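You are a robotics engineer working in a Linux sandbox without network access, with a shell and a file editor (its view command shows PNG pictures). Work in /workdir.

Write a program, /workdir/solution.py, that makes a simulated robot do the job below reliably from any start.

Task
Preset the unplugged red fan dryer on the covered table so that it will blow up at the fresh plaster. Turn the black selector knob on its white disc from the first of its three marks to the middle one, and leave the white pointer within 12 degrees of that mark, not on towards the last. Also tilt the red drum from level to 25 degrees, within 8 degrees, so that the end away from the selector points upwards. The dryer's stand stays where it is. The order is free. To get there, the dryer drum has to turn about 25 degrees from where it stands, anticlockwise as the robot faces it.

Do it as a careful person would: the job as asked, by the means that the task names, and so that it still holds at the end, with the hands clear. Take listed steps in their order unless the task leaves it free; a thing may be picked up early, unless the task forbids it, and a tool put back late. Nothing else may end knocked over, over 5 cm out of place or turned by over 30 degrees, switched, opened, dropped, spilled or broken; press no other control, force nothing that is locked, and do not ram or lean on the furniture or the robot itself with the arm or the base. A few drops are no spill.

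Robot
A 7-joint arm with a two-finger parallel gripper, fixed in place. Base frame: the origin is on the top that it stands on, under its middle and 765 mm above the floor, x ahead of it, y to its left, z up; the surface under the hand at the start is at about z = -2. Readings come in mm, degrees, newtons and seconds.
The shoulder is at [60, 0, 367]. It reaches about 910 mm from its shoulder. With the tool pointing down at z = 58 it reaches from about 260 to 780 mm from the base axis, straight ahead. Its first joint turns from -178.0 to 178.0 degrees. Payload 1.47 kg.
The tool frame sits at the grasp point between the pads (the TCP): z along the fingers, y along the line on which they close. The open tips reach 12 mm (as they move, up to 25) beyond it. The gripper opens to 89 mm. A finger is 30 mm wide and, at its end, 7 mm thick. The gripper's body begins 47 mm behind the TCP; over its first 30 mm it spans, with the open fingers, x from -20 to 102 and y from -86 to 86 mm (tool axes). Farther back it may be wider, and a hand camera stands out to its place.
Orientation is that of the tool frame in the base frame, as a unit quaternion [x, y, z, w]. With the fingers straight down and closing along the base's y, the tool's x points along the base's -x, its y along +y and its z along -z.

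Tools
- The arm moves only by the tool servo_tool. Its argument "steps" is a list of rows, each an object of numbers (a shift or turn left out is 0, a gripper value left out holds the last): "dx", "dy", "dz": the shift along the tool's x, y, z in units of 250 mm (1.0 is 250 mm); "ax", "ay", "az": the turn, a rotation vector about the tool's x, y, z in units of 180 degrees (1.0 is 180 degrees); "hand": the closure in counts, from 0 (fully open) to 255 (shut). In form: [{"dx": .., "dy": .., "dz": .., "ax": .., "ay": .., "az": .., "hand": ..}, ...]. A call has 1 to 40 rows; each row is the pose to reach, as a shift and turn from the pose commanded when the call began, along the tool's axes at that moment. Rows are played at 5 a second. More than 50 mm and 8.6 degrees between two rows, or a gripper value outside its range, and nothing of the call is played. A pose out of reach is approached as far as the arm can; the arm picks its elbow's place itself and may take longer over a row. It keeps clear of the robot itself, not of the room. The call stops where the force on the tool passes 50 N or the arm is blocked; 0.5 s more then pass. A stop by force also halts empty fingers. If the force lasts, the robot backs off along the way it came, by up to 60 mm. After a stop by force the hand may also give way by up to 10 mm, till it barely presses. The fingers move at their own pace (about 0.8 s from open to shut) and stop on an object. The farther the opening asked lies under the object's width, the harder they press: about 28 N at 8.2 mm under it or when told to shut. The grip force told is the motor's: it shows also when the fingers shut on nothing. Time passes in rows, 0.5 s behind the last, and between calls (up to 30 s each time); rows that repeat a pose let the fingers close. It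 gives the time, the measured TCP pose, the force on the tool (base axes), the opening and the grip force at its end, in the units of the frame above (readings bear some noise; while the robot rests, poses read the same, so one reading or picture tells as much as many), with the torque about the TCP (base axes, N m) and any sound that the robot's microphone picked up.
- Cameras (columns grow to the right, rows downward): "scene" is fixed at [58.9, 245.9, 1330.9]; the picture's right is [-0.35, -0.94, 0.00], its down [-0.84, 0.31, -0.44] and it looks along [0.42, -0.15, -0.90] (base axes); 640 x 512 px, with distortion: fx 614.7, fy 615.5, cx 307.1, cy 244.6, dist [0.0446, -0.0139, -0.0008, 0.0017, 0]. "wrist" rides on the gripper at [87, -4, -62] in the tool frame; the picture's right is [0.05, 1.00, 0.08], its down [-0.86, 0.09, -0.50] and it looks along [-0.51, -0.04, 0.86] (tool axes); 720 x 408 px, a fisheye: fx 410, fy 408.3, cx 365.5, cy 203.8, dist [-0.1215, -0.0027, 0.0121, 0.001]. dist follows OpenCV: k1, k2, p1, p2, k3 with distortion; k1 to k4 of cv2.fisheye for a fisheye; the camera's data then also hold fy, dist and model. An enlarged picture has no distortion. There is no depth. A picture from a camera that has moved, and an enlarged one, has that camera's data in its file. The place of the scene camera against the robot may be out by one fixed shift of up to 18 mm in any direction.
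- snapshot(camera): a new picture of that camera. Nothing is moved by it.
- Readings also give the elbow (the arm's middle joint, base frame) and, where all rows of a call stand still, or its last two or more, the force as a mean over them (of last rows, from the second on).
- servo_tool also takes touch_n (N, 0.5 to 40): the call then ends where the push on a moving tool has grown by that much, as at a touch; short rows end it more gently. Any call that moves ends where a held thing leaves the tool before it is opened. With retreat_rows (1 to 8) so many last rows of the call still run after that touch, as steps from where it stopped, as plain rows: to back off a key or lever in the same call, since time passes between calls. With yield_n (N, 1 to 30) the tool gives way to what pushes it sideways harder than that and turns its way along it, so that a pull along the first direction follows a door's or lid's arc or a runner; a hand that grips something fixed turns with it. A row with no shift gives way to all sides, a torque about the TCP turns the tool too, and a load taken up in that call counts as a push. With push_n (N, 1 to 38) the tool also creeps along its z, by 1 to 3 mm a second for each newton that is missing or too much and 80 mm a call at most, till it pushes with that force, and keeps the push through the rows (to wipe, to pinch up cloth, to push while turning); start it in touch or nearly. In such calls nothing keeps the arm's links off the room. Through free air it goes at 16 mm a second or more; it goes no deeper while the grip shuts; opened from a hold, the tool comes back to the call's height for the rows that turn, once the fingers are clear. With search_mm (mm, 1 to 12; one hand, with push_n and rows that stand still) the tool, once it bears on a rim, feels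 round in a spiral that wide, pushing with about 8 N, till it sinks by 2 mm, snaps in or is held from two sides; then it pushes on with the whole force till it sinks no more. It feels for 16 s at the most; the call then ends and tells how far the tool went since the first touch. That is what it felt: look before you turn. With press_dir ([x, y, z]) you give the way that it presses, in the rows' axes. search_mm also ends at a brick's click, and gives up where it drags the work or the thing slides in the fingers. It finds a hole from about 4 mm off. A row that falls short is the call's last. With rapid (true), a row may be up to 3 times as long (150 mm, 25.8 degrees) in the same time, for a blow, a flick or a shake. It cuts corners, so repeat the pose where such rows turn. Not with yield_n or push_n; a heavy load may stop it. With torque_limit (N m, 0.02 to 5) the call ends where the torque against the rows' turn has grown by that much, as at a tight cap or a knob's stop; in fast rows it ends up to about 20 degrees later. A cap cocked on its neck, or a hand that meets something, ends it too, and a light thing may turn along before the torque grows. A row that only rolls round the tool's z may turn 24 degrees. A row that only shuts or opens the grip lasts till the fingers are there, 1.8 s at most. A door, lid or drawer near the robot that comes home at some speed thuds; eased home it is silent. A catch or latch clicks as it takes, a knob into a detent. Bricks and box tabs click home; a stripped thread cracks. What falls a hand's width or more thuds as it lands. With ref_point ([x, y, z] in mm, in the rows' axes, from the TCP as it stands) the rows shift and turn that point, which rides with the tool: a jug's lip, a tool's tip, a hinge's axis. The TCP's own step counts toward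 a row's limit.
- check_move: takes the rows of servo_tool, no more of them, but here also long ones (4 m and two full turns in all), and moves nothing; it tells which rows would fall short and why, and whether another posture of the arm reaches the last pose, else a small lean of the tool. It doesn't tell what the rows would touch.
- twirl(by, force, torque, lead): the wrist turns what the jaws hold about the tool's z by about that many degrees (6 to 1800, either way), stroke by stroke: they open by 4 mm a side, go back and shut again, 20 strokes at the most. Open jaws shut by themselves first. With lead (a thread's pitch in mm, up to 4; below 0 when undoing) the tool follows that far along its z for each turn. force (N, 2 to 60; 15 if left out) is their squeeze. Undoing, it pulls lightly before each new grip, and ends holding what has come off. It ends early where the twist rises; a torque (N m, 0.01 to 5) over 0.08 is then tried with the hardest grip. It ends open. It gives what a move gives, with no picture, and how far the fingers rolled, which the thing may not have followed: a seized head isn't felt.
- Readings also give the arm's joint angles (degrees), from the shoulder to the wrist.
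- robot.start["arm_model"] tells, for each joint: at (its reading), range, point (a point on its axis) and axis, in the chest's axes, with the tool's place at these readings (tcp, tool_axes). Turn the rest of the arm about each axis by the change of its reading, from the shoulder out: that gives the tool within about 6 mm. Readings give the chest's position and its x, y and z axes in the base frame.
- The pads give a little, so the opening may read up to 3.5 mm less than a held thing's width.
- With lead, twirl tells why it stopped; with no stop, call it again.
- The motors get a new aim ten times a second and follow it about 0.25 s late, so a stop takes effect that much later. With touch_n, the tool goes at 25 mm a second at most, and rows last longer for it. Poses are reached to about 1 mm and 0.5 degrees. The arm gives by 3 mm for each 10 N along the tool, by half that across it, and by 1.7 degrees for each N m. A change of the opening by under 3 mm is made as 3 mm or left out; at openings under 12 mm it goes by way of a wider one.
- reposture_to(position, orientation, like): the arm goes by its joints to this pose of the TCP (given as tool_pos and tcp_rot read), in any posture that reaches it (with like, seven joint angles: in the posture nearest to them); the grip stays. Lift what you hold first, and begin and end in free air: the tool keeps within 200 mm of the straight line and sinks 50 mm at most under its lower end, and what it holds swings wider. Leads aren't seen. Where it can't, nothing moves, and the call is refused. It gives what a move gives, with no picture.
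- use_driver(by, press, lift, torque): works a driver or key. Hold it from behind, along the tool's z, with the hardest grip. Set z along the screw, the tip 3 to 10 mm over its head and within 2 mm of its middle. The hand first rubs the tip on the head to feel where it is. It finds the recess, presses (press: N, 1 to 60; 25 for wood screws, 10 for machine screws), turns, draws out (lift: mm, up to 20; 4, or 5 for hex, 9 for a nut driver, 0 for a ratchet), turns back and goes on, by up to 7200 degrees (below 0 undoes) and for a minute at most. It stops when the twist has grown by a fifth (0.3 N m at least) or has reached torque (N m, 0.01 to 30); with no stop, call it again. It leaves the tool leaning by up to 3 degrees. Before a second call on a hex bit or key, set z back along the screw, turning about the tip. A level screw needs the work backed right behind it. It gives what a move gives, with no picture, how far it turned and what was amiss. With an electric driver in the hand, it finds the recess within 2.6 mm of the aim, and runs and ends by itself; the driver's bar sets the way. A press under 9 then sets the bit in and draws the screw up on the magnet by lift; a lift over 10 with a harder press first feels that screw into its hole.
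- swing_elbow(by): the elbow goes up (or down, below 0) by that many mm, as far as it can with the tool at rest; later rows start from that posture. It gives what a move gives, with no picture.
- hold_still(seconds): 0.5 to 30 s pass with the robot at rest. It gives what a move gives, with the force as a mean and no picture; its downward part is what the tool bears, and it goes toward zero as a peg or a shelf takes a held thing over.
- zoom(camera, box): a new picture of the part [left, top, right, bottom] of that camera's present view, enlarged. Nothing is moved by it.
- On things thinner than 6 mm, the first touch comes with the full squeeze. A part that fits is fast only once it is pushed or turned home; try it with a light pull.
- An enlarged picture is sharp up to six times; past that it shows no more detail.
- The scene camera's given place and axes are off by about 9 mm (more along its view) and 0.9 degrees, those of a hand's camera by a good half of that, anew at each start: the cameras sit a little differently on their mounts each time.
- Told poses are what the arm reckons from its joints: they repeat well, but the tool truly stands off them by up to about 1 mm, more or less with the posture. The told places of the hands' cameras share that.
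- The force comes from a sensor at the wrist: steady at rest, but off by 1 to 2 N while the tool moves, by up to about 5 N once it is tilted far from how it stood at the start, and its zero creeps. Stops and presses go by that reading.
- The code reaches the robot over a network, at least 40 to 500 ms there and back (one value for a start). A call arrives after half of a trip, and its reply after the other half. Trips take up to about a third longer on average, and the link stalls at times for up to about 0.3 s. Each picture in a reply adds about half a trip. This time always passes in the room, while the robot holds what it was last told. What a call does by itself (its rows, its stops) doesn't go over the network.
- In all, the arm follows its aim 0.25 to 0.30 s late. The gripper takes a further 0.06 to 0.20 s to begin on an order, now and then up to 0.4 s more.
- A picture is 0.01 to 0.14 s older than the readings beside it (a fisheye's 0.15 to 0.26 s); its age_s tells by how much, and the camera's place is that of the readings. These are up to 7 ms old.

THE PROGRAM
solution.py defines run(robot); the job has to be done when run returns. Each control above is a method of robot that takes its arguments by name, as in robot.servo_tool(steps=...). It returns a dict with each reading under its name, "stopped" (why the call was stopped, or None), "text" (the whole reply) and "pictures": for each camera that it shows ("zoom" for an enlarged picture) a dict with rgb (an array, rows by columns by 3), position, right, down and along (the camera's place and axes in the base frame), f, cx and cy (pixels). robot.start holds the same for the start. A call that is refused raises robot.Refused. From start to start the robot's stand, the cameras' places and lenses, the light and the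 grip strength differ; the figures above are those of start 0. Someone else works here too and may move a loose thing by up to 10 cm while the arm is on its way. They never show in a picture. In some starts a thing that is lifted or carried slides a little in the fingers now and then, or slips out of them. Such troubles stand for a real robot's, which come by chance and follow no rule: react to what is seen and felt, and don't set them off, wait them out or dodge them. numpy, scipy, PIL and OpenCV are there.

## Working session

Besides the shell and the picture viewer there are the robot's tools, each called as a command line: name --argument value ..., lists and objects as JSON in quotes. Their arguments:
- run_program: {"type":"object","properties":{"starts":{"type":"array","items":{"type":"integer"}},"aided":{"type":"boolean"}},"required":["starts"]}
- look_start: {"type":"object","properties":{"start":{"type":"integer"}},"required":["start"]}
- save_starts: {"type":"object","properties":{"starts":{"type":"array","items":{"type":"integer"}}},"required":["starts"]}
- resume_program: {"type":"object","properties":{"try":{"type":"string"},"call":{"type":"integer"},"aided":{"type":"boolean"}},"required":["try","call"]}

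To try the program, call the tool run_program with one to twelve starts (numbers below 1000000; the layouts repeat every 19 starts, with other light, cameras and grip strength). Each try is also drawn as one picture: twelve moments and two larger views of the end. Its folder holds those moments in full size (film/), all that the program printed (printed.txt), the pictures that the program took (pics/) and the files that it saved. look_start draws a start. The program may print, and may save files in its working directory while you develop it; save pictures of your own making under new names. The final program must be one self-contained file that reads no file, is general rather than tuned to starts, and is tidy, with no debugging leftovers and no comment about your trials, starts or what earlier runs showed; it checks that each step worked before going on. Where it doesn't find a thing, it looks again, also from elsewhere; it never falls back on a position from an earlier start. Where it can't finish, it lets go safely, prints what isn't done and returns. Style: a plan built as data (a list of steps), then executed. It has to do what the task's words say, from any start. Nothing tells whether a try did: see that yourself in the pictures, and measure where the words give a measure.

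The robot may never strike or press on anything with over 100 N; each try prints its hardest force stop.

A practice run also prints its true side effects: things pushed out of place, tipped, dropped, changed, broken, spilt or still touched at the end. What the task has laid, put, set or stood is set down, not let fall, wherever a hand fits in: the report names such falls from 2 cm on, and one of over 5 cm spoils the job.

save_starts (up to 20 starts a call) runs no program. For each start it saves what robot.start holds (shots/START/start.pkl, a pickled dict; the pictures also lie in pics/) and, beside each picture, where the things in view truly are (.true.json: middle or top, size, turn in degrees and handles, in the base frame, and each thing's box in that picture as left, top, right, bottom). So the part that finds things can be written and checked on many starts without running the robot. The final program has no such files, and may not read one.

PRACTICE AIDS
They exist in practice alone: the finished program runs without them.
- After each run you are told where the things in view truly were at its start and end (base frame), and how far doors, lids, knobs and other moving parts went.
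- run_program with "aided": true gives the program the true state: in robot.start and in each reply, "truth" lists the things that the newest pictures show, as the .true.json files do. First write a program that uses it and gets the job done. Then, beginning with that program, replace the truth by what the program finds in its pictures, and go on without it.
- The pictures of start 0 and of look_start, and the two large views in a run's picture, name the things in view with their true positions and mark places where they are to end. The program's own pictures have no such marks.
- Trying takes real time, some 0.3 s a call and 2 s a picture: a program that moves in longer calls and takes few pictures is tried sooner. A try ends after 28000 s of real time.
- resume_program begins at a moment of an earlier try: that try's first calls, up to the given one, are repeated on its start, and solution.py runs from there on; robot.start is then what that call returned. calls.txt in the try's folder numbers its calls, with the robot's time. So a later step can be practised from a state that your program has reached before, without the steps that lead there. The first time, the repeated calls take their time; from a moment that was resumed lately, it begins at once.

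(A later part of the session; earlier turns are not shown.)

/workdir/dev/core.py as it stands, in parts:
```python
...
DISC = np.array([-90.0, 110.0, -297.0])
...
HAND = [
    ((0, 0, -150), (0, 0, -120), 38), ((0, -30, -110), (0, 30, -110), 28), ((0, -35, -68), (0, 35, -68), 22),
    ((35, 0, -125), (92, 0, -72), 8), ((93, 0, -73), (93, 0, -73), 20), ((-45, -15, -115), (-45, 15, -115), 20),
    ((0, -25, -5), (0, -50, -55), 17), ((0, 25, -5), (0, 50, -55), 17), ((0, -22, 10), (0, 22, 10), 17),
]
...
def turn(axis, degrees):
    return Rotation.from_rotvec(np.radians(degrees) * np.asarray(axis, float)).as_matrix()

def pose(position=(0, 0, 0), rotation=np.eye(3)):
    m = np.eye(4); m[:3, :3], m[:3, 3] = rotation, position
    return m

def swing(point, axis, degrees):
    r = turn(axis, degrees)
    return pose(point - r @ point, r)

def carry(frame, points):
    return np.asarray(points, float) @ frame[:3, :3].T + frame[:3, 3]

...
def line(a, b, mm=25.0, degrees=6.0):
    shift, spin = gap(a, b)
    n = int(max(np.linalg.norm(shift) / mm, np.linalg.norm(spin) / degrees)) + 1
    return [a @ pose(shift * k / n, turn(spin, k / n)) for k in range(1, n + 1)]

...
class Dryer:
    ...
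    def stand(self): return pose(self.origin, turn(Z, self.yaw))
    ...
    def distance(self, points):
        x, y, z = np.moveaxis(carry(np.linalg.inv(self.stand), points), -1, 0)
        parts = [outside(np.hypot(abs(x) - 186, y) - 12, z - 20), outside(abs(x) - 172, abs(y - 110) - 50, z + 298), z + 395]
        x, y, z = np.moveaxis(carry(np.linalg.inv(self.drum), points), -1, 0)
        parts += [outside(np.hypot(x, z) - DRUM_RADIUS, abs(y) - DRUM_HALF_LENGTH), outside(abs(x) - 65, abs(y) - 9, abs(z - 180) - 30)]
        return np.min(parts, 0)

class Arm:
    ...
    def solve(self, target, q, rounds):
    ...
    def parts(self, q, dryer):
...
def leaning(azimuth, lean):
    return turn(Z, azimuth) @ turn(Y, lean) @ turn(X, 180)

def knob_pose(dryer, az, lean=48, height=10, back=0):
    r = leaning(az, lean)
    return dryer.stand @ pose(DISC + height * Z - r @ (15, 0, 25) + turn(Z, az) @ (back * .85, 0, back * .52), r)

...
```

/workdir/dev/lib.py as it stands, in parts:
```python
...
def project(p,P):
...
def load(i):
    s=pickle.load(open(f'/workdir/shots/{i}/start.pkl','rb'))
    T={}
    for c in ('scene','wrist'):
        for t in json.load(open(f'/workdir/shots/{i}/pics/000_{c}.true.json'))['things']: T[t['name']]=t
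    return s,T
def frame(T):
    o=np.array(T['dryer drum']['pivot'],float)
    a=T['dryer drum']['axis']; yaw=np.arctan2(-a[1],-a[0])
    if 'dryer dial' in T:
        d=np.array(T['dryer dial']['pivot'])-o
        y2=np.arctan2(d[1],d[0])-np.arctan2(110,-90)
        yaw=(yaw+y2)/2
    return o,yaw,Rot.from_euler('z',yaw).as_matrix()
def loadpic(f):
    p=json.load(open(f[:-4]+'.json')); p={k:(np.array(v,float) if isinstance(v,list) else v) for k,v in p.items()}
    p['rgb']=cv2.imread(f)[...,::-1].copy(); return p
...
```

View /workdir/dev/a.png

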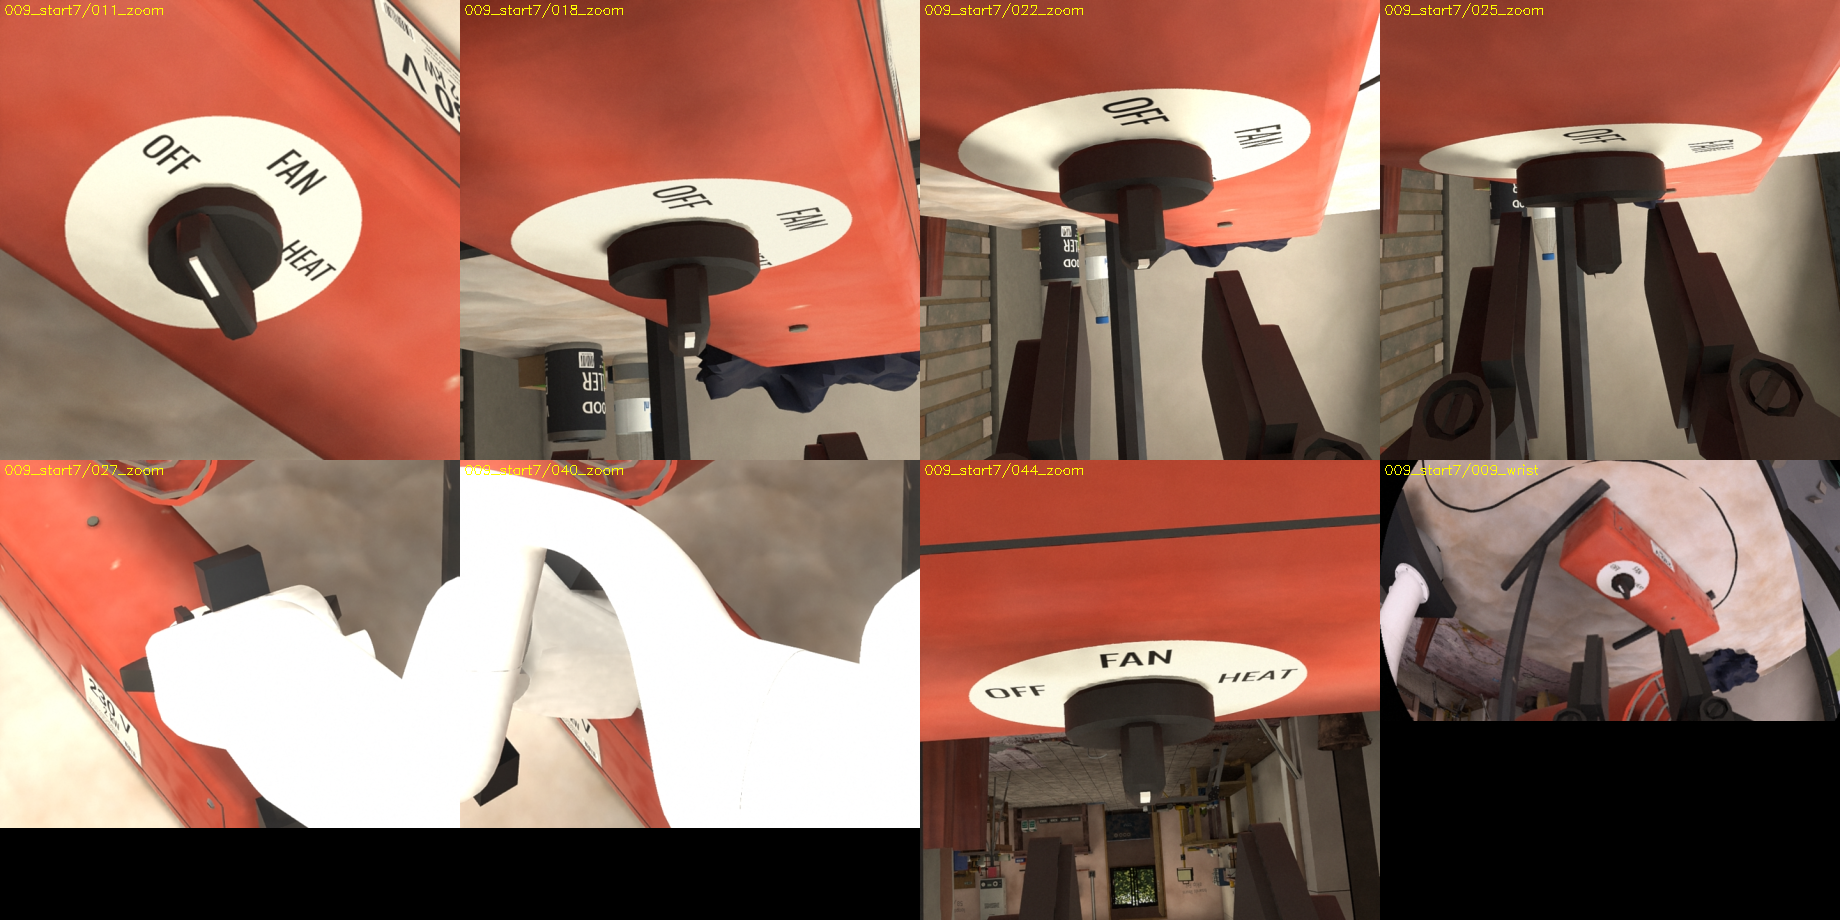

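```bash
cd /workdir/dev && cat > k3.py <<'E'
from core import *
from lib import load,frame
np.set_printoptions(suppress=True,precision=2,linewidth=200)
rng=np.random.default_rng(0)
def ev(arm,d,path):
    q,ok=arm.solve(path[0],rng.uniform(arm.low,arm.high,(400,7)),50); q=q[ok]; P=[]; good=np.ones(len(q),bool); q0=q
    if not len(q): return 'none'
    for t in path:
        q,ok=arm.solve(t,q,25); good&=ok; P.append(arm.parts(q,d))
    if not good.any(): return 'none'
    P=np.min(P,0)[good]; i=np.argmax(P[:,:3].min(1))
    return P[i,:3].round(),np.degrees(q0[good][i]).round(),np.degrees(q[good][i]).round()
def hand(d,path):
    return [int(min((d.distance(carry(t,np.linspace(a,b,5)))-r).min() for t in path)) for a,b,r in HAND[:6]]
for k in (9,4,0,6):
    s,T=load(k); o,yaw,_=frame(T); d=Dryer(o,np.degrees(yaw)); arm=Arm(s); print(k)
    for th in (45,48,51,54):
        print(' end only',th,ev(arm,d,[knob_pose(d,90,th,15)]))
    for th in (48,51):
        p=[knob_pose(d,a,th,15) for a in range(160,89,-10)]; print(' ridge',th,hand(d,p),ev(arm,d,p))
    for th,a0,a1 in ((45,175,105),(48,175,105),(45,180,110),(48,180,110)):
        p=[knob_pose(d,a,th,4) for a in np.linspace(a0,a1,8)]; print(' base',th,a0,hand(d,p),ev(arm,d,p))
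    for th,ps in ((45,15),(48,10),(48,15),(45,20)):
        p0=swing(carry(d.stand,DISC+22*Z),d.stand[:3,1],-ps)@knob_pose(d,90,th,16)
        p=[swing(carry(d.stand,DISC),Z,a)@p0 for a in range(70,-1,-10)]; print(' roll',th,ps,hand(d,p),ev(arm,d,p))
E
python3 k3.py | sed 's/array//g; s/\.,/,/g'
```

```text
9
 end only 45 (([22, 37, 41.]), ([-73, -96,  84,  65,  58, 118, -65.]), ([-73, -96,  84,  65,  58, 118, -65.]))
 end only 48 (([30, 47, 39.]), ([-76, -97,  82,  60,  58, 121, -63.]), ([-76, -97,  82,  60,  58, 121, -63.]))
 end only 51 (([38, 58, 40.]), ([-79, -96,  84,  54,  56, 123, -61.]), ([-79, -96,  84,  54,  56, 123, -61.]))
 end only 54 (([46, 68, 47.]), ([-82, -92,  92,  47,  48, 123, -57.]), ([-82, -92,  92,  47,  48, 123, -57.]))
 ridge 48 [37, 38, 41, 28, 17, 12] (([10, 15, 72.]), ([-56, -38, 130, 124, -33,  39, -58.]), ([-88, -65, 139,  64,  10, 102, -40.]))
 ridge 51 [44, 45, 46, 24, 13, 19] (([15, 38, 59.]), ([-64, -34, 140, 122, -44,  45, -50.]), ([-92, -66, 146,  58,   4, 106, -37.]))
 base 45 175 [40, 46, 54, 25, 14, 12] (([ 5, 13, 71.]), ([-53, -36, 124, 132, -45,  22, -60.]), ([-80, -57, 139,  81,   3,  85, -47.]))
 base 48 175 [48, 48, 53, 23, 12, 20] (([17, 19, 65.]), ([-55, -35, 127, 131, -53,  26, -52.]), ([-82, -58, 142,  78,  -0,  88, -45.]))
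 base 45 180 [42, 40, 51, 25, 14, 13] (([ 7,  8, 75.]), ([129,  36, -59, 135, -50,  16, -59.]), ([102,  55, -40,  86,  -0,  81, -49.]))
 base 48 180 [49, 40, 49, 22, 11, 21] (([17, 23, 63.]), ([-55, -33, 126, 133, -63,  22, -48.]), ([-80, -56, 144,  82,  -4,  84, -46.]))
 roll 45 15 [40, 34, 36, 33, 22, 12] (([13, 16, 71.]), ([-52, -33, 124, 133, -50,  26, -35.]), ([-80, -57, 140,  79,   1,  88, -25.]))
 roll 48 10 [42, 39, 39, 29, 18, 15] (([17, 26, 86.]), ([123,  33, -49, 129, -48,  34, -39.]), ([ 96,  60, -38,  71,   2,  95, -29.]))
 roll 48 15 [46, 40, 40, 29, 18, 19] (([24, 26, 65.]), ([-56, -32, 130, 131, -55,  31, -29.]), ([-83, -59, 143,  74,  -1,  93, -24.]))
 roll 45 20 [45, 37, 37, 33, 22, 18] (([19, 23, 67.]), ([-53, -31, 125, 134, -61,  24, -22.]), ([-79, -55, 142,  82,  -3,  86, -19.]))
4
 end only 45 (([37, 65, 39.]), ([-81, -96,  81,  62,  58, 115, -70.]), ([-81, -96,  81,  62,  58, 115, -70.]))
 end only 48 (([44, 73, 37.]), ([-84, -97,  80,  56,  58, 118, -69.]), ([-84, -97,  80,  56,  58, 118, -69.]))
 end only 51 (([47, 80, 51.]), ([-86, -90,  94,  52,  44, 114, -63.]), ([-86, -90,  94,  52,  44, 114, -63.]))
 end only 54 (([54, 93, 53.]), ([-90, -89,  99,  45,  39, 117, -60.]), ([-90, -89,  99,  45,  39, 117, -60.]))
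 ridge 48 [37, 38, 41, 28, 17, 12] (([22, 25, 93.]), ([120,  41, -56, 125, -33,  29, -66.]), ([ 87,  67, -44,  61,   8, 100, -47.]))
 ridge 51 [44, 45, 46, 24, 13, 19] (([31, 31, 71.]), ([-62, -39, 127, 124, -41,  32, -58.]), ([-96, -69, 139,  54,   5, 104, -45.]))
 base 45 175 [40, 46, 54, 25, 14, 12] (([17, 17, 77.]), ([123,  42, -63, 134, -38,   9, -72.]), ([ 96,  59, -45,  81,   3,  81, -55.]))
 base 48 175 [48, 48, 53, 23, 12, 20] (([25, 29, 68.]), ([-60, -39, 120, 131, -57,  14, -55.]), ([-87, -59, 141,  77,  -4,  84, -51.]))
 base 45 180 [42, 40, 51, 25, 14, 13] (([14, 20, 73.]), ([-58, -42, 115, 134, -50,   4, -66.]), ([-83, -55, 138,  85,  -3,  76, -55.]))
 base 48 180 [49, 40, 49, 22, 11, 21] (([24, 24, 66.]), ([-59, -41, 116, 132, -66,   7, -50.]), ([-86, -56, 142,  82,  -7,  80, -52.]))
 roll 45 15 [40, 34, 36, 33, 22, 12] (([22, 25, 74.]), ([-58, -38, 117, 133, -51,  13, -41.]), ([-85, -58, 138,  79,  -1,  84, -32.]))
 roll 48 10 [42, 39, 39, 29, 18, 15] (([28, 28, 73.]), ([-59, -38, 121, 130, -48,  21, -46.]), ([-89, -62, 139,  70,   1,  92, -36.]))
 roll 48 15 [46, 40, 40, 29, 18, 19] (([31, 39, 67.]), ([-61, -35, 123, 131, -62,  20, -31.]), ([-88, -59, 142,  74,  -4,  89, -30.]))
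 roll 45 20 [45, 37, 37, 33, 22, 18] (([25, 30, 69.]), ([-59, -37, 117, 133, -67,  11, -23.]), ([-85, -55, 141,  82,  -6,  82, -25.]))
0
 end only 45 (([ 37,  39, 123.]), ([107,  56, -64, 106,  17,  79, -57.]), ([107,  56, -64, 106,  17,  79, -57.]))
 end only 48 (([ 46,  45, 128.]), ([103,  54, -58, 104,  11,  81, -53.]), ([103,  54, -58, 104,  11,  81, -53.]))
 end only 51 (([57, 61, 99.]), ([-80, -54, 125, 101,   7,  83, -50.]), ([-80, -54, 125, 101,   7,  83, -50.]))
 end only 54 (([65, 66, 95.]), ([-82, -55, 128,  98,   5,  86, -48.]), ([-82, -55, 128,  98,   5,  86, -48.]))
 ridge 48 [37, 38, 41, 28, 17, 12] (([19, 27, 47.]), ([-46, -29, 105, 148, -53,  25, -49.]), ([-83, -47, 131, 104,   2,  80, -46.]))
 ridge 51 [44, 45, 46, 24, 13, 19] (([30, 31, 49.]), ([-48, -28, 109, 147, -58,  29, -43.]), ([-85, -49, 132, 101,   1,  83, -45.]))
 base 45 175 [40, 46, 54, 25, 14, 12] (([ 4, 51, 44.]), ([129,  25, -78, 150, -87,  14, -34.]), ([101,  39, -48, 116,  -7,  66, -48.]))
 base 48 175 [48, 48, 53, 23, 12, 20] (([16, 62, 43.]), ([-54, -20, 108, 150, -92,  23, -29.]), ([-81, -41, 135, 114,  -9,  68, -46.]))
 base 45 180 [42, 40, 51, 25, 14, 13] (([ 5, 47, 44.]), ([ -52,  -23,  102,  150, -101,   14,  -26.]), ([-77, -37, 132, 119, -10,  62, -49.]))
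 base 48 180 [49, 40, 49, 22, 11, 21] (([17, 33, 44.]), ([ -50,  -25,  103,  150, -103,   16,  -21.]), ([-77, -40, 132, 117, -11,  64, -48.]))
 roll 45 15 [40, 34, 36, 33, 22, 12] (([12, 62, 41.]), ([131,  15, -78, 152, -90,  25, -13.]), ([102,  39, -48, 115,  -8,  69, -27.]))
 roll 48 10 [42, 39, 39, 29, 18, 15] (([20, 55, 43.]), ([-47, -22, 103, 151, -77,  25, -24.]), ([-81, -43, 132, 109,  -4,  74, -33.]))
 roll 48 15 [46, 40, 40, 29, 18, 19] (([24, 55, 41.]), ([132,  18, -76, 152, -88,  27, -11.]), ([101,  42, -47, 112,  -8,  72, -27.]))
 roll 45 20 [45, 37, 37, 33, 22, 18] (([17, 66, 38.]), ([ 125,    8,  -72,  153, -101,   31,   -3.]), ([102,  38, -47, 117, -12,  67, -19.]))
6
 end only 45 (([42, 56, 48.]), ([-79, -92,  92, 105,  47,  90, -87.]), ([-79, -92,  92, 105,  47,  90, -87.]))
 end only 48 (([50, 60, 61.]), ([-80, -86,  97, 104,  39,  86, -82.]), ([-80, -86,  97, 104,  39,  86, -82.]))
 end only 51 (([57, 62, 62.]), ([-81, -85,  99, 102,  36,  87, -80.]), ([-81, -85,  99, 102,  36,  87, -80.]))
 end only 54 (([ 65,  93, 110.]), ([-90, -61, 120, 101,   9,  79, -59.]), ([-90, -61, 120, 101,   9,  79, -59.]))
 ridge 48 [37, 38, 41, 28, 17, 12] (([22, 31, 41.]), ([-62, -42,  99, 151, -52,   5, -56.]), ([-97, -47, 129, 106,  -1,  73, -51.]))
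 ridge 51 [44, 45, 46, 24, 13, 19] (([28, 49, 49.]), ([113,  30, -75, 148, -77,  19, -35.]), ([ 80,  47, -46, 104,  -6,  76, -48.]))
 base 45 175 [40, 46, 54, 25, 14, 12] (([35, 40, 32.]), ([ -73,  -42,  108,  136, -157,   -3,   39.]), ([-100,  -89,   96,   80, -137,  -79,   88.]))
 base 48 175 [48, 48, 53, 23, 12, 20] (([55, 24, 29.]), ([ 111,   46,  -72,  137, -161,   -1,   47.]), ([  79,   90,  -82,   77, -140,  -80,   91.]))
 base 45 180 [42, 40, 51, 25, 14, 13] (([26, 23, 35.]), ([ 106,   34,  -72,  140, -154,    3,   25.]), ([  84,   93,  -88,   86, -131,  -77,   80.]))
 base 48 180 [49, 40, 49, 22, 11, 21] (([47, 26, 35.]), ([ -70,  -39,  107,  141, -158,    5,   35.]), ([ -96,  -93,   93,   83, -135,  -77,   83.]))
 roll 45 15 [40, 34, 36, 33, 22, 12] (([35, 27, 24.]), ([ -69,  -42,  103,  138, -150,   -2,   52.]), ([ -99,  -93,   91,   80, -134,  -83,  106.]))
 roll 48 10 [42, 39, 39, 29, 18, 15] (([22, 20, 22.]), ([-65, -52, 121, 139, 129,  -8, 150.]), ([-124,  -65,  156,   69,  164,  -80,  147.]))
 roll 48 15 [46, 40, 40, 29, 18, 19] (([25, 28, 43.]), ([ -67,  -32,  100,  146, -117,    9,   11.]), ([-92, -42, 130, 115, -12,  65, -32.]))
 roll 45 20 [45, 37, 37, 33, 22, 18] (([50, 23, 29.]), ([ -67,  -41,  105,  141, -161,    3,   67.]), ([ -96,  -91,   94,   83, -138,  -78,  112.]))
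```

```bash
cd /workdir/dev && sed -i 's/((35, 0, -125), (92, 0, -72), 8), ((93, 0, -73), (93, 0, -73), 20)/((35, 0, -125), (90, 0, -70), 8), ((90, 0, -61), (93, 0, -68), 15)/' core.py && cat > k4.py <<'E'
from core import *
from lib import load,frame
np.set_printoptions(suppress=True,precision=2,linewidth=200)
rng=np.random.default_rng(0)
def ev(arm,d,path):
    q,ok=arm.solve(path[0],rng.uniform(arm.low,arm.high,(300,7)),40); q=q[ok]; P=[]; good=np.ones(len(q),bool); q0=q
    if not len(q): return -99
    for t in path:
        q,ok=arm.solve(t,q,10); good&=ok; P.append(arm.parts(q,d))
    if not good.any(): return -99
    P=np.min(P,0)[good]
    return int(P[:,:3].min(1).max())
def hand(d,path):
    return [int(min((d.distance(carry(t,np.linspace(a,b,5)))-r).min() for t in path)) for a,b,r in HAND[:6]]
def stroke(d,a0,a1,th): return [knob_pose(d,a0,th,15,b) for b in (60,30)]+[knob_pose(d,a,th,15) for a in np.linspace(a0,a1,5)]+[knob_pose(d,a1,th,15,25)]
def arc(d,th):
    r=leaning(180,th); g=pose((0,0,200)-r[:,2]*4,r)
    return [d.stand@g@pose((0,0,-70))]+[d.stand@pose(rotation=turn(-X,a))@g for a in (0,9,18,27)]+[d.stand@pose(rotation=turn(-X,27))@g@pose((0,0,-60))]
for k in range(19):
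    s,T=load(k); o,yaw,_=frame(T); d=Dryer(o,np.degrees(yaw)); arm=Arm(s)
    if k==0:
        for th in (44,48,52): print(th,hand(d,stroke(d,160,125,th)))
        for th in (48,51,54,58): print(th,hand(d,stroke(d,125,90,th)))
        for th in (20,35,45): print(th,hand(d,arc(d,th)[:2]))
    print(k,'160-125',[ev(arm,d,stroke(d,160,125,th)) for th in (44,48,52)],'160-110',[ev(arm,d,stroke(d,160,110,th)) for th in (48,)],'125-90',[ev(arm,d,stroke(d,125,90,th)) for th in (48,51,54,58)],'110-90',[ev(arm,d,stroke(d,110,90,th)) for th in (48,51,54,58)],'arc',[ev(arm,d,arc(d,th)) for th in (20,35,45)],flush=True)
E
time python3 k4.py
```

```text
44 [35, 44, 51, 32, 16, 8]
48 [46, 53, 58, 26, 10, 18]
52 [56, 63, 63, 21, 5, 28]
48 [37, 38, 41, 46, 31, 12]
51 [44, 45, 46, 44, 29, 19]
54 [51, 52, 50, 42, 28, 27]
58 [61, 61, 56, 40, 27, 37]
20 [68, 69, 35, 45, 31, 97]
35 [53, 55, 26, 43, 31, 93]
45 [42, 44, 18, 42, 29, 85]
0 160-125 [22, 19, 44] 160-110 [17] 125-90 [27, 41, 55, 59] 110-90 [40, 50, 51, 68] arc [46, 78, 68]
1 160-125 [37, 43, 46] 160-110 [34] 125-90 [49, 57, 59, 75] 110-90 [49, 57, 65, 75] arc [49, 78, 68]
2 160-125 [38, 46, 42] 160-110 [25] 125-90 [28, 41, 53, 45] 110-90 [41, 54, 64, 64] arc [41, 67, 68]
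3 160-125 [16, 24, 36] 160-110 [24] 125-90 [30, 38, 45, 39] 110-90 [34, 43, 53, 46] arc [-99, 68, 68]
4 160-125 [9, 25, 37] 160-110 [25] 125-90 [24, 30, -99, -99] 110-90 [28, 39, -99, -99] arc [-99, 62, 68]
5 160-125 [31, 37, 34] 160-110 [18] 125-90 [28, 40, 51, 61] 110-90 [41, 50, 59, 68] arc [46, 73, 68]
6 160-125 [37, 50, 47] 160-110 [36] 125-90 [30, 43, 56, 71] 110-90 [44, 55, 64, 74] arc [53, 70, 68]
7 160-125 [37, 50, 62] 160-110 [48] 125-90 [44, 51, 60, 61] 110-90 [45, 53, 62, 70] arc [-99, 68, 68]
8 160-125 [38, 40, 43] 160-110 [26] 125-90 [28, 42, 53, 68] 110-90 [41, 54, 64, 73] arc [48, 78, 68]
9 160-125 [5, 18, 34] 160-110 [16] 125-90 [14, 20, -12, -99] 110-90 [15, 26, -15, -99] arc [-99, 65, 68]
10 160-125 [37, 50, 47] 160-110 [32] 125-90 [49, 57, 65, 75] 110-90 [49, 57, 65, 75] arc [50, 78, 68]
11 160-125 [33, 40, 49] 160-110 [40] 125-90 [48, 56, 61, 69] 110-90 [48, 53, 63, 73] arc [-99, 76, 68]
12 160-125 [23, 21, 34] 160-110 [21] 125-90 [28, 40, 53, 63] 110-90 [37, 48, 58, 69] arc [-99, 73, 68]
13 160-125 [37, 48, 49] 160-110 [48] 125-90 [49, 57, 65, 74] 110-90 [49, 57, 65, 75] arc [52, 73, 68]
14 160-125 [38, 50, 59] 160-110 [50] 125-90 [49, 57, 65, 70] 110-90 [49, 57, 65, 74] arc [-99, 77, 68]
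15 160-125 [29, 31, 33] 160-110 [19] 125-90 [26, 40, 43, 41] 110-90 [33, 40, 53, 48] arc [-99, 74, 68]
16 160-125 [28, 31, 36] 160-110 [22] 125-90 [29, 41, 53, 64] 110-90 [39, 51, 61, 74] arc [-99, 70, 68]
17 160-125 [14, 27, 41] 160-110 [28] 125-90 [29, 37, 45, -99] 110-90 [36, 43, 53, -99] arc [-99, 67, 68]
18 160-125 [29, 34, 35] 160-110 [21] 125-90 [28, 40, 47, 62] 110-90 [38, 49, 59, 60] arc [-99, 72, 68]
real	0m44.540s
user	0m44.611s
sys	0m0.059s
```

```bash
cd /workdir/dev && python3 - <<'E'
s=open('k4.py').read()
s=s[:s.index('def stroke')]+'''
def kp(d,az,lean,back=0,shift=4):
    r=leaning(az,lean)
    return d.stand@pose(DISC+15.5*Z-r@(15,0,25)+turn(Z,az)@(shift+back*.87,0,back*.5),r)
def stroke(d,a0,a1,th): return [kp(d,a0,th,b) for b in (50,25)]+[kp(d,a,th) for a in np.linspace(a0,a1,int((a0-a1)/10)+2)]
for k in (0,3,4,9,15,17,18):
    s,T=load(k); o,yaw,_=frame(T); d=Dryer(o,np.degrees(yaw)); arm=Arm(s)
    if k==0:
        for th in (48,50,52,54): print(th,hand(d,stroke(d,160,90,th)))
    print(k,'one',[ev(arm,d,stroke(d,160,90,th)) for th in (48,50,52,54)],end=' ')
    for m in (140,125,110):
        print('|',m,[ev(arm,d,stroke(d,160,m,th)) for th in (48,50,52)],[ev(arm,d,stroke(d,m,90,th)) for th in (50,52,54,56)],end=' ')
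    print(flush=True)
'''
open('k5.py','w').write(s)
E
python3 k5.py
cat > m5.py <<'E'
from lib import *
s,T=load(7); o,yaw,R=frame(T)
outs=[]
for f in ('009_wrist','011_zoom'):
    p=loadpic(f'/workdir/runs/009_start7/pics/{f}.png')
    g=np.linspace(-120,120,721)
    X,Y=np.meshgrid(g,-g)
    P=np.stack([X-90,Y+110,X*0-297],-1)@R.T+o
    uv=project(p,P).astype(np.float32)
    im=cv2.remap(p['rgb'],uv[...,0],uv[...,1],cv2.INTER_CUBIC)
    for k in range(0,720,60): cv2.line(im,(k,0),(k,719),(0,255,0),1); cv2.line(im,(0,k),(719,k),(0,255,0),1)
    outs.append(im)
cv2.imwrite('/workdir/dev/a.png',np.hstack(outs)[...,::-1])
E
python3 m5.py
```

```text
48 [41, 41, 43, 29, 14, 16]
50 [45, 46, 46, 27, 11, 21]
52 [50, 50, 49, 25, 9, 26]
54 [55, 55, 52, 23, 8, 31]
0 one [22, 28, 36, 46] | 140 [49, 45, 44] [31, 40, 49, 52] | 125 [38, 43, 44] [40, 49, 58, 58] | 110 [22, 28, 37] [50, 53, 63, 66] 
3 one [28, 34, 41, 41] | 140 [46, 41, 43] [35, 41, 45, 48] | 125 [24, 33, 41] [38, 42, 49, 53] | 110 [28, 34, 41] [42, 48, 51, 60] 
4 one [23, 28, 34, 35] | 140 [37, 37, 41] [30, 33, 37, 31] | 125 [26, 35, 41] [32, 33, 40, 36] | 110 [28, 34, 42] [37, 42, 47, 47] 
9 one [10, 14, 16, 13] | 140 [22, 30, 27] [17, 21, 13, 5] | 125 [19, 30, 36] [20, 17, 22, 12] | 110 [20, 24, 34] [25, 29, 32, 24] 
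15 one [22, 29, 37, 45] | 140 [44, 42, 42] [30, 39, 48, 48] | 125 [33, 32, 36] [39, 46, 52, 43] | 110 [21, 29, 36] [43, 43, 52, 50] 
17 one [27, 33, 39, 43] | 140 [44, 43, 44] [35, 41, 46, 48] | 125 [31, 37, 44] [39, 43, 49, 54] | 110 [29, 38, 44] [48, 52, 56, 58] 
18 one [23, 31, 37, 45] | 140 [43, 45, 45] [32, 40, 48, 57] | 125 [35, 41, 38] [40, 49, 57, 64] | 110 [23, 31, 36] [47, 55, 61, 68] 
```

View /workdir/dev/a.png

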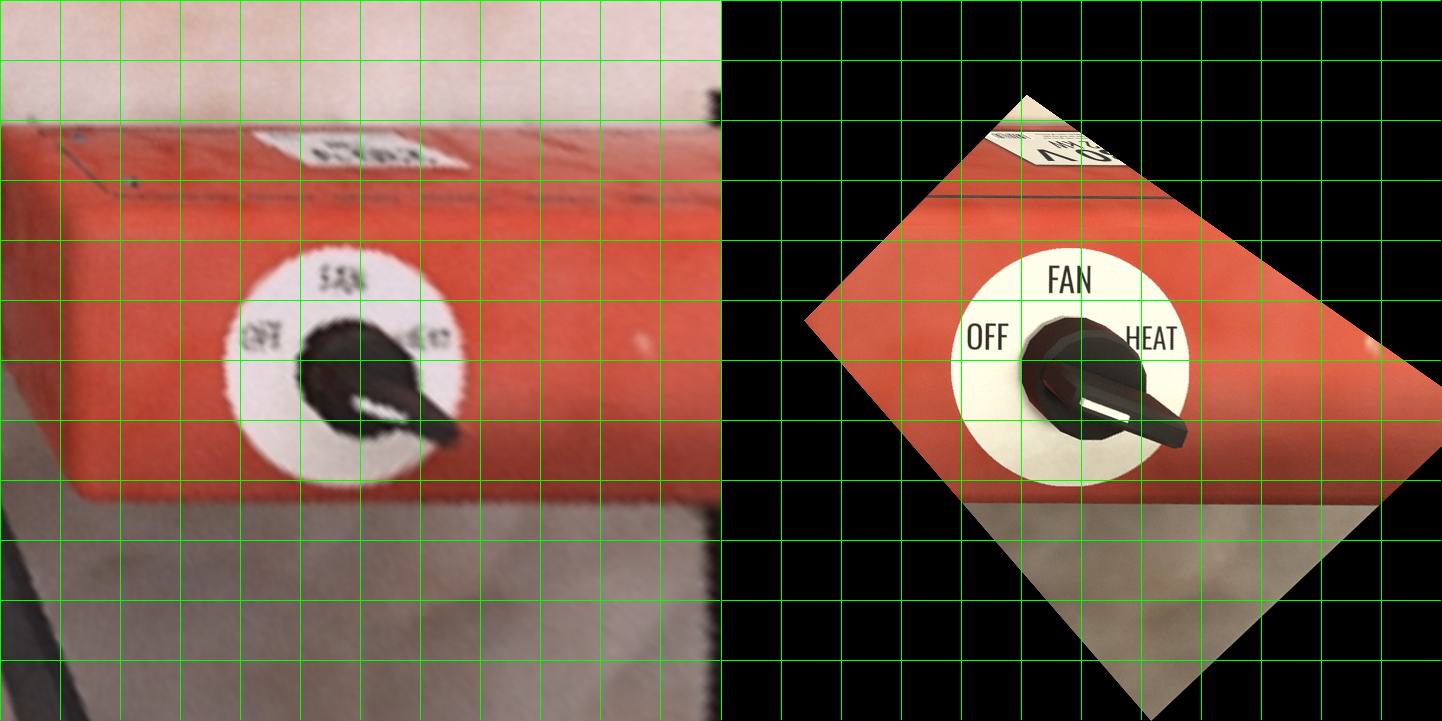

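save_starts --starts '[19,20,21,22,23,24,25,26,27,28,29,30,31,32,33,34,35,36,37]'

```text
shots/19: start.pkl, pics/000_scene.true.json, pics/000_wrist.true.json
shots/20: start.pkl, pics/000_scene.true.json, pics/000_wrist.true.json
shots/21: start.pkl, pics/000_scene.true.json, pics/000_wrist.true.json
shots/22: start.pkl, pics/000_scene.true.json, pics/000_wrist.true.json
shots/23: start.pkl, pics/000_scene.true.json, pics/000_wrist.true.json
shots/24: start.pkl, pics/000_scene.true.json, pics/000_wrist.true.json
shots/25: start.pkl, pics/000_scene.true.json, pics/000_wrist.true.json
shots/26: start.pkl, pics/000_scene.true.json, pics/000_wrist.true.json
shots/27: start.pkl, pics/000_scene.true.json, pics/000_wrist.true.json
shots/28: start.pkl, pics/000_scene.true.json, pics/000_wrist.true.json
shots/29: start.pkl, pics/000_scene.true.json, pics/000_wrist.true.json
shots/30: start.pkl, pics/000_scene.true.json, pics/000_wrist.true.json
shots/31: start.pkl, pics/000_scene.true.json, pics/000_wrist.true.json
shots/32: start.pkl, pics/000_scene.true.json, pics/000_wrist.true.json
shots/33: start.pkl, pics/000_scene.true.json, pics/000_wrist.true.json
shots/34: start.pkl, pics/000_scene.true.json, pics/000_wrist.true.json
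shots/35: start.pkl, pics/000_scene.true.json, pics/000_wrist.true.json
shots/36: start.pkl, pics/000_scene.true.json, pics/000_wrist.true.json
shots/37: start.pkl, pics/000_scene.true.json, pics/000_wrist.true.json
```

save_starts --starts '[38,39,40,41,42,43,44,45,46,47,48,49,50,51,52,53,54,55,56]'

```text
shots/38: start.pkl, pics/000_scene.true.json, pics/000_wrist.true.json
shots/39: start.pkl, pics/000_scene.true.json, pics/000_wrist.true.json
shots/40: start.pkl, pics/000_scene.true.json, pics/000_wrist.true.json
shots/41: start.pkl, pics/000_scene.true.json, pics/000_wrist.true.json
shots/42: start.pkl, pics/000_scene.true.json, pics/000_wrist.true.json
shots/43: start.pkl, pics/000_scene.true.json, pics/000_wrist.true.json
shots/44: start.pkl, pics/000_scene.true.json, pics/000_wrist.true.json
shots/45: start.pkl, pics/000_scene.true.json, pics/000_wrist.true.json
shots/46: start.pkl, pics/000_scene.true.json, pics/000_wrist.true.json
shots/47: start.pkl, pics/000_scene.true.json, pics/000_wrist.true.json
shots/48: start.pkl, pics/000_scene.true.json, pics/000_wrist.true.json
shots/49: start.pkl, pics/000_scene.true.json, pics/000_wrist.true.json
shots/50: start.pkl, pics/000_scene.true.json, pics/000_wrist.true.json
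shots/51: start.pkl, pics/000_scene.true.json, pics/000_wrist.true.json
shots/52: start.pkl, pics/000_scene.true.json, pics/000_wrist.true.json
shots/53: start.pkl, pics/000_scene.true.json, pics/000_wrist.true.json
shots/54: start.pkl, pics/000_scene.true.json, pics/000_wrist.true.json
shots/55: start.pkl, pics/000_scene.true.json, pics/000_wrist.true.json
shots/56: start.pkl, pics/000_scene.true.json, pics/000_wrist.true.json
```

save_starts --starts '[57,58,59,60,61,62,63,64,65,66,67,68,69,70,71,72,73,74,75]'

```text
shots/57: start.pkl, pics/000_scene.true.json, pics/000_wrist.true.json
shots/58: start.pkl, pics/000_scene.true.json, pics/000_wrist.true.json
shots/59: start.pkl, pics/000_scene.true.json, pics/000_wrist.true.json
shots/60: start.pkl, pics/000_scene.true.json, pics/000_wrist.true.json
shots/61: start.pkl, pics/000_scene.true.json, pics/000_wrist.true.json
shots/62: start.pkl, pics/000_scene.true.json, pics/000_wrist.true.json
shots/63: start.pkl, pics/000_scene.true.json, pics/000_wrist.true.json
shots/64: start.pkl, pics/000_scene.true.json, pics/000_wrist.true.json
shots/65: start.pkl, pics/000_scene.true.json, pics/000_wrist.true.json
shots/66: start.pkl, pics/000_scene.true.json, pics/000_wrist.true.json
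shots/67: start.pkl, pics/000_scene.true.json, pics/000_wrist.true.json
shots/68: start.pkl, pics/000_scene.true.json, pics/000_wrist.true.json
shots/69: start.pkl, pics/000_scene.true.json, pics/000_wrist.true.json
shots/70: start.pkl, pics/000_scene.true.json, pics/000_wrist.true.json
shots/71: start.pkl, pics/000_scene.true.json, pics/000_wrist.true.json
shots/72: start.pkl, pics/000_scene.true.json, pics/000_wrist.true.json
shots/73: start.pkl, pics/000_scene.true.json, pics/000_wrist.true.json
shots/74: start.pkl, pics/000_scene.true.json, pics/000_wrist.true.json
shots/75: start.pkl, pics/000_scene.true.json, pics/000_wrist.true.json
```

```bash
cd /workdir/dev && python3 - <<'E'
from lib import *
ims=[]
for i in range(19,76):
    s,T=load(i); o,yaw,R=frame(T)
    if i%19 in (0,9,13): print(i,o,np.degrees(yaw).round(1),s['joint angles'],s['pictures']['scene']['position'],s['pictures']['wrist']['position']-s['tool_pos'])
    ims.append(np.vstack([cv2.resize(s['pictures']['scene']['rgb'],(160,128),interpolation=cv2.INTER_AREA),cv2.resize(s['pictures']['wrist']['rgb'],(160,90),interpolation=cv2.INTER_AREA)]))
ims+=[ims[0]*0]*3
cv2.imwrite('a.png',np.vstack([np.hstack(ims[k:k+12]) for k in range(0,60,12)])[...,::-1])
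E
```

```text
19 [467. 155. 418.] 0.6 [89.2, -53.6, -32.5, 96.5, -33.0, 127.4, -133.0] [-153.9  566.3 1086. ] [-90.8   3.2  62.1]
28 [412. 328. 411.] 5.1 [-95.6, -49.5, 32.6, 97.3, 29.5, 123.5, 124.2] [   9.6  199.2 1367.4] [-87.5   5.6  63.5]
32 [ 236. -424.  410.] -85.3 [57.4, -38.1, -26.3, 99.5, -17.5, 114.5, -151.2] [ 563.3  208.1 1204.2] [-85.9   1.8  59.8]
38 [467. 155. 418.] 0.6 [89.3, -53.5, -32.6, 96.5, -33.0, 127.5, -133.1] [  41.1  185.9 1332. ] [-86.6   0.3  63.7]
47 [412. 328. 411.] 5.1 [72.4, -38.7, -27.2, 99.4, -18.3, 115.0, -137.4] [ -49.1  728.8 1153.2] [-90.4   5.3  61.1]
51 [ 236. -424.  410.] -85.3 [57.4, -38.0, -26.4, 99.6, -17.5, 114.4, -151.4] [ 355.6   20.9 1351.8] [-91.6  -4.1  62. ]
57 [467. 155. 418.] 0.6 [-88.8, -50.7, 32.7, 97.0, 30.5, 124.7, 131.7] [  -6.4  580.9 1171.1] [-88.1  -0.5  63.9]
66 [412. 328. 411.] 5.1 [72.5, -38.9, -27.0, 99.4, -18.4, 114.9, -137.5] [ -24.2  333.6 1320.4] [-90.4  -6.4  59.1]
70 [ 236. -424.  410.] -85.3 [57.5, -38.1, -26.4, 99.5, -17.4, 114.4, -151.4] [ 268.   -15.6 1371. ] [-92.2   5.9  64.7]
```

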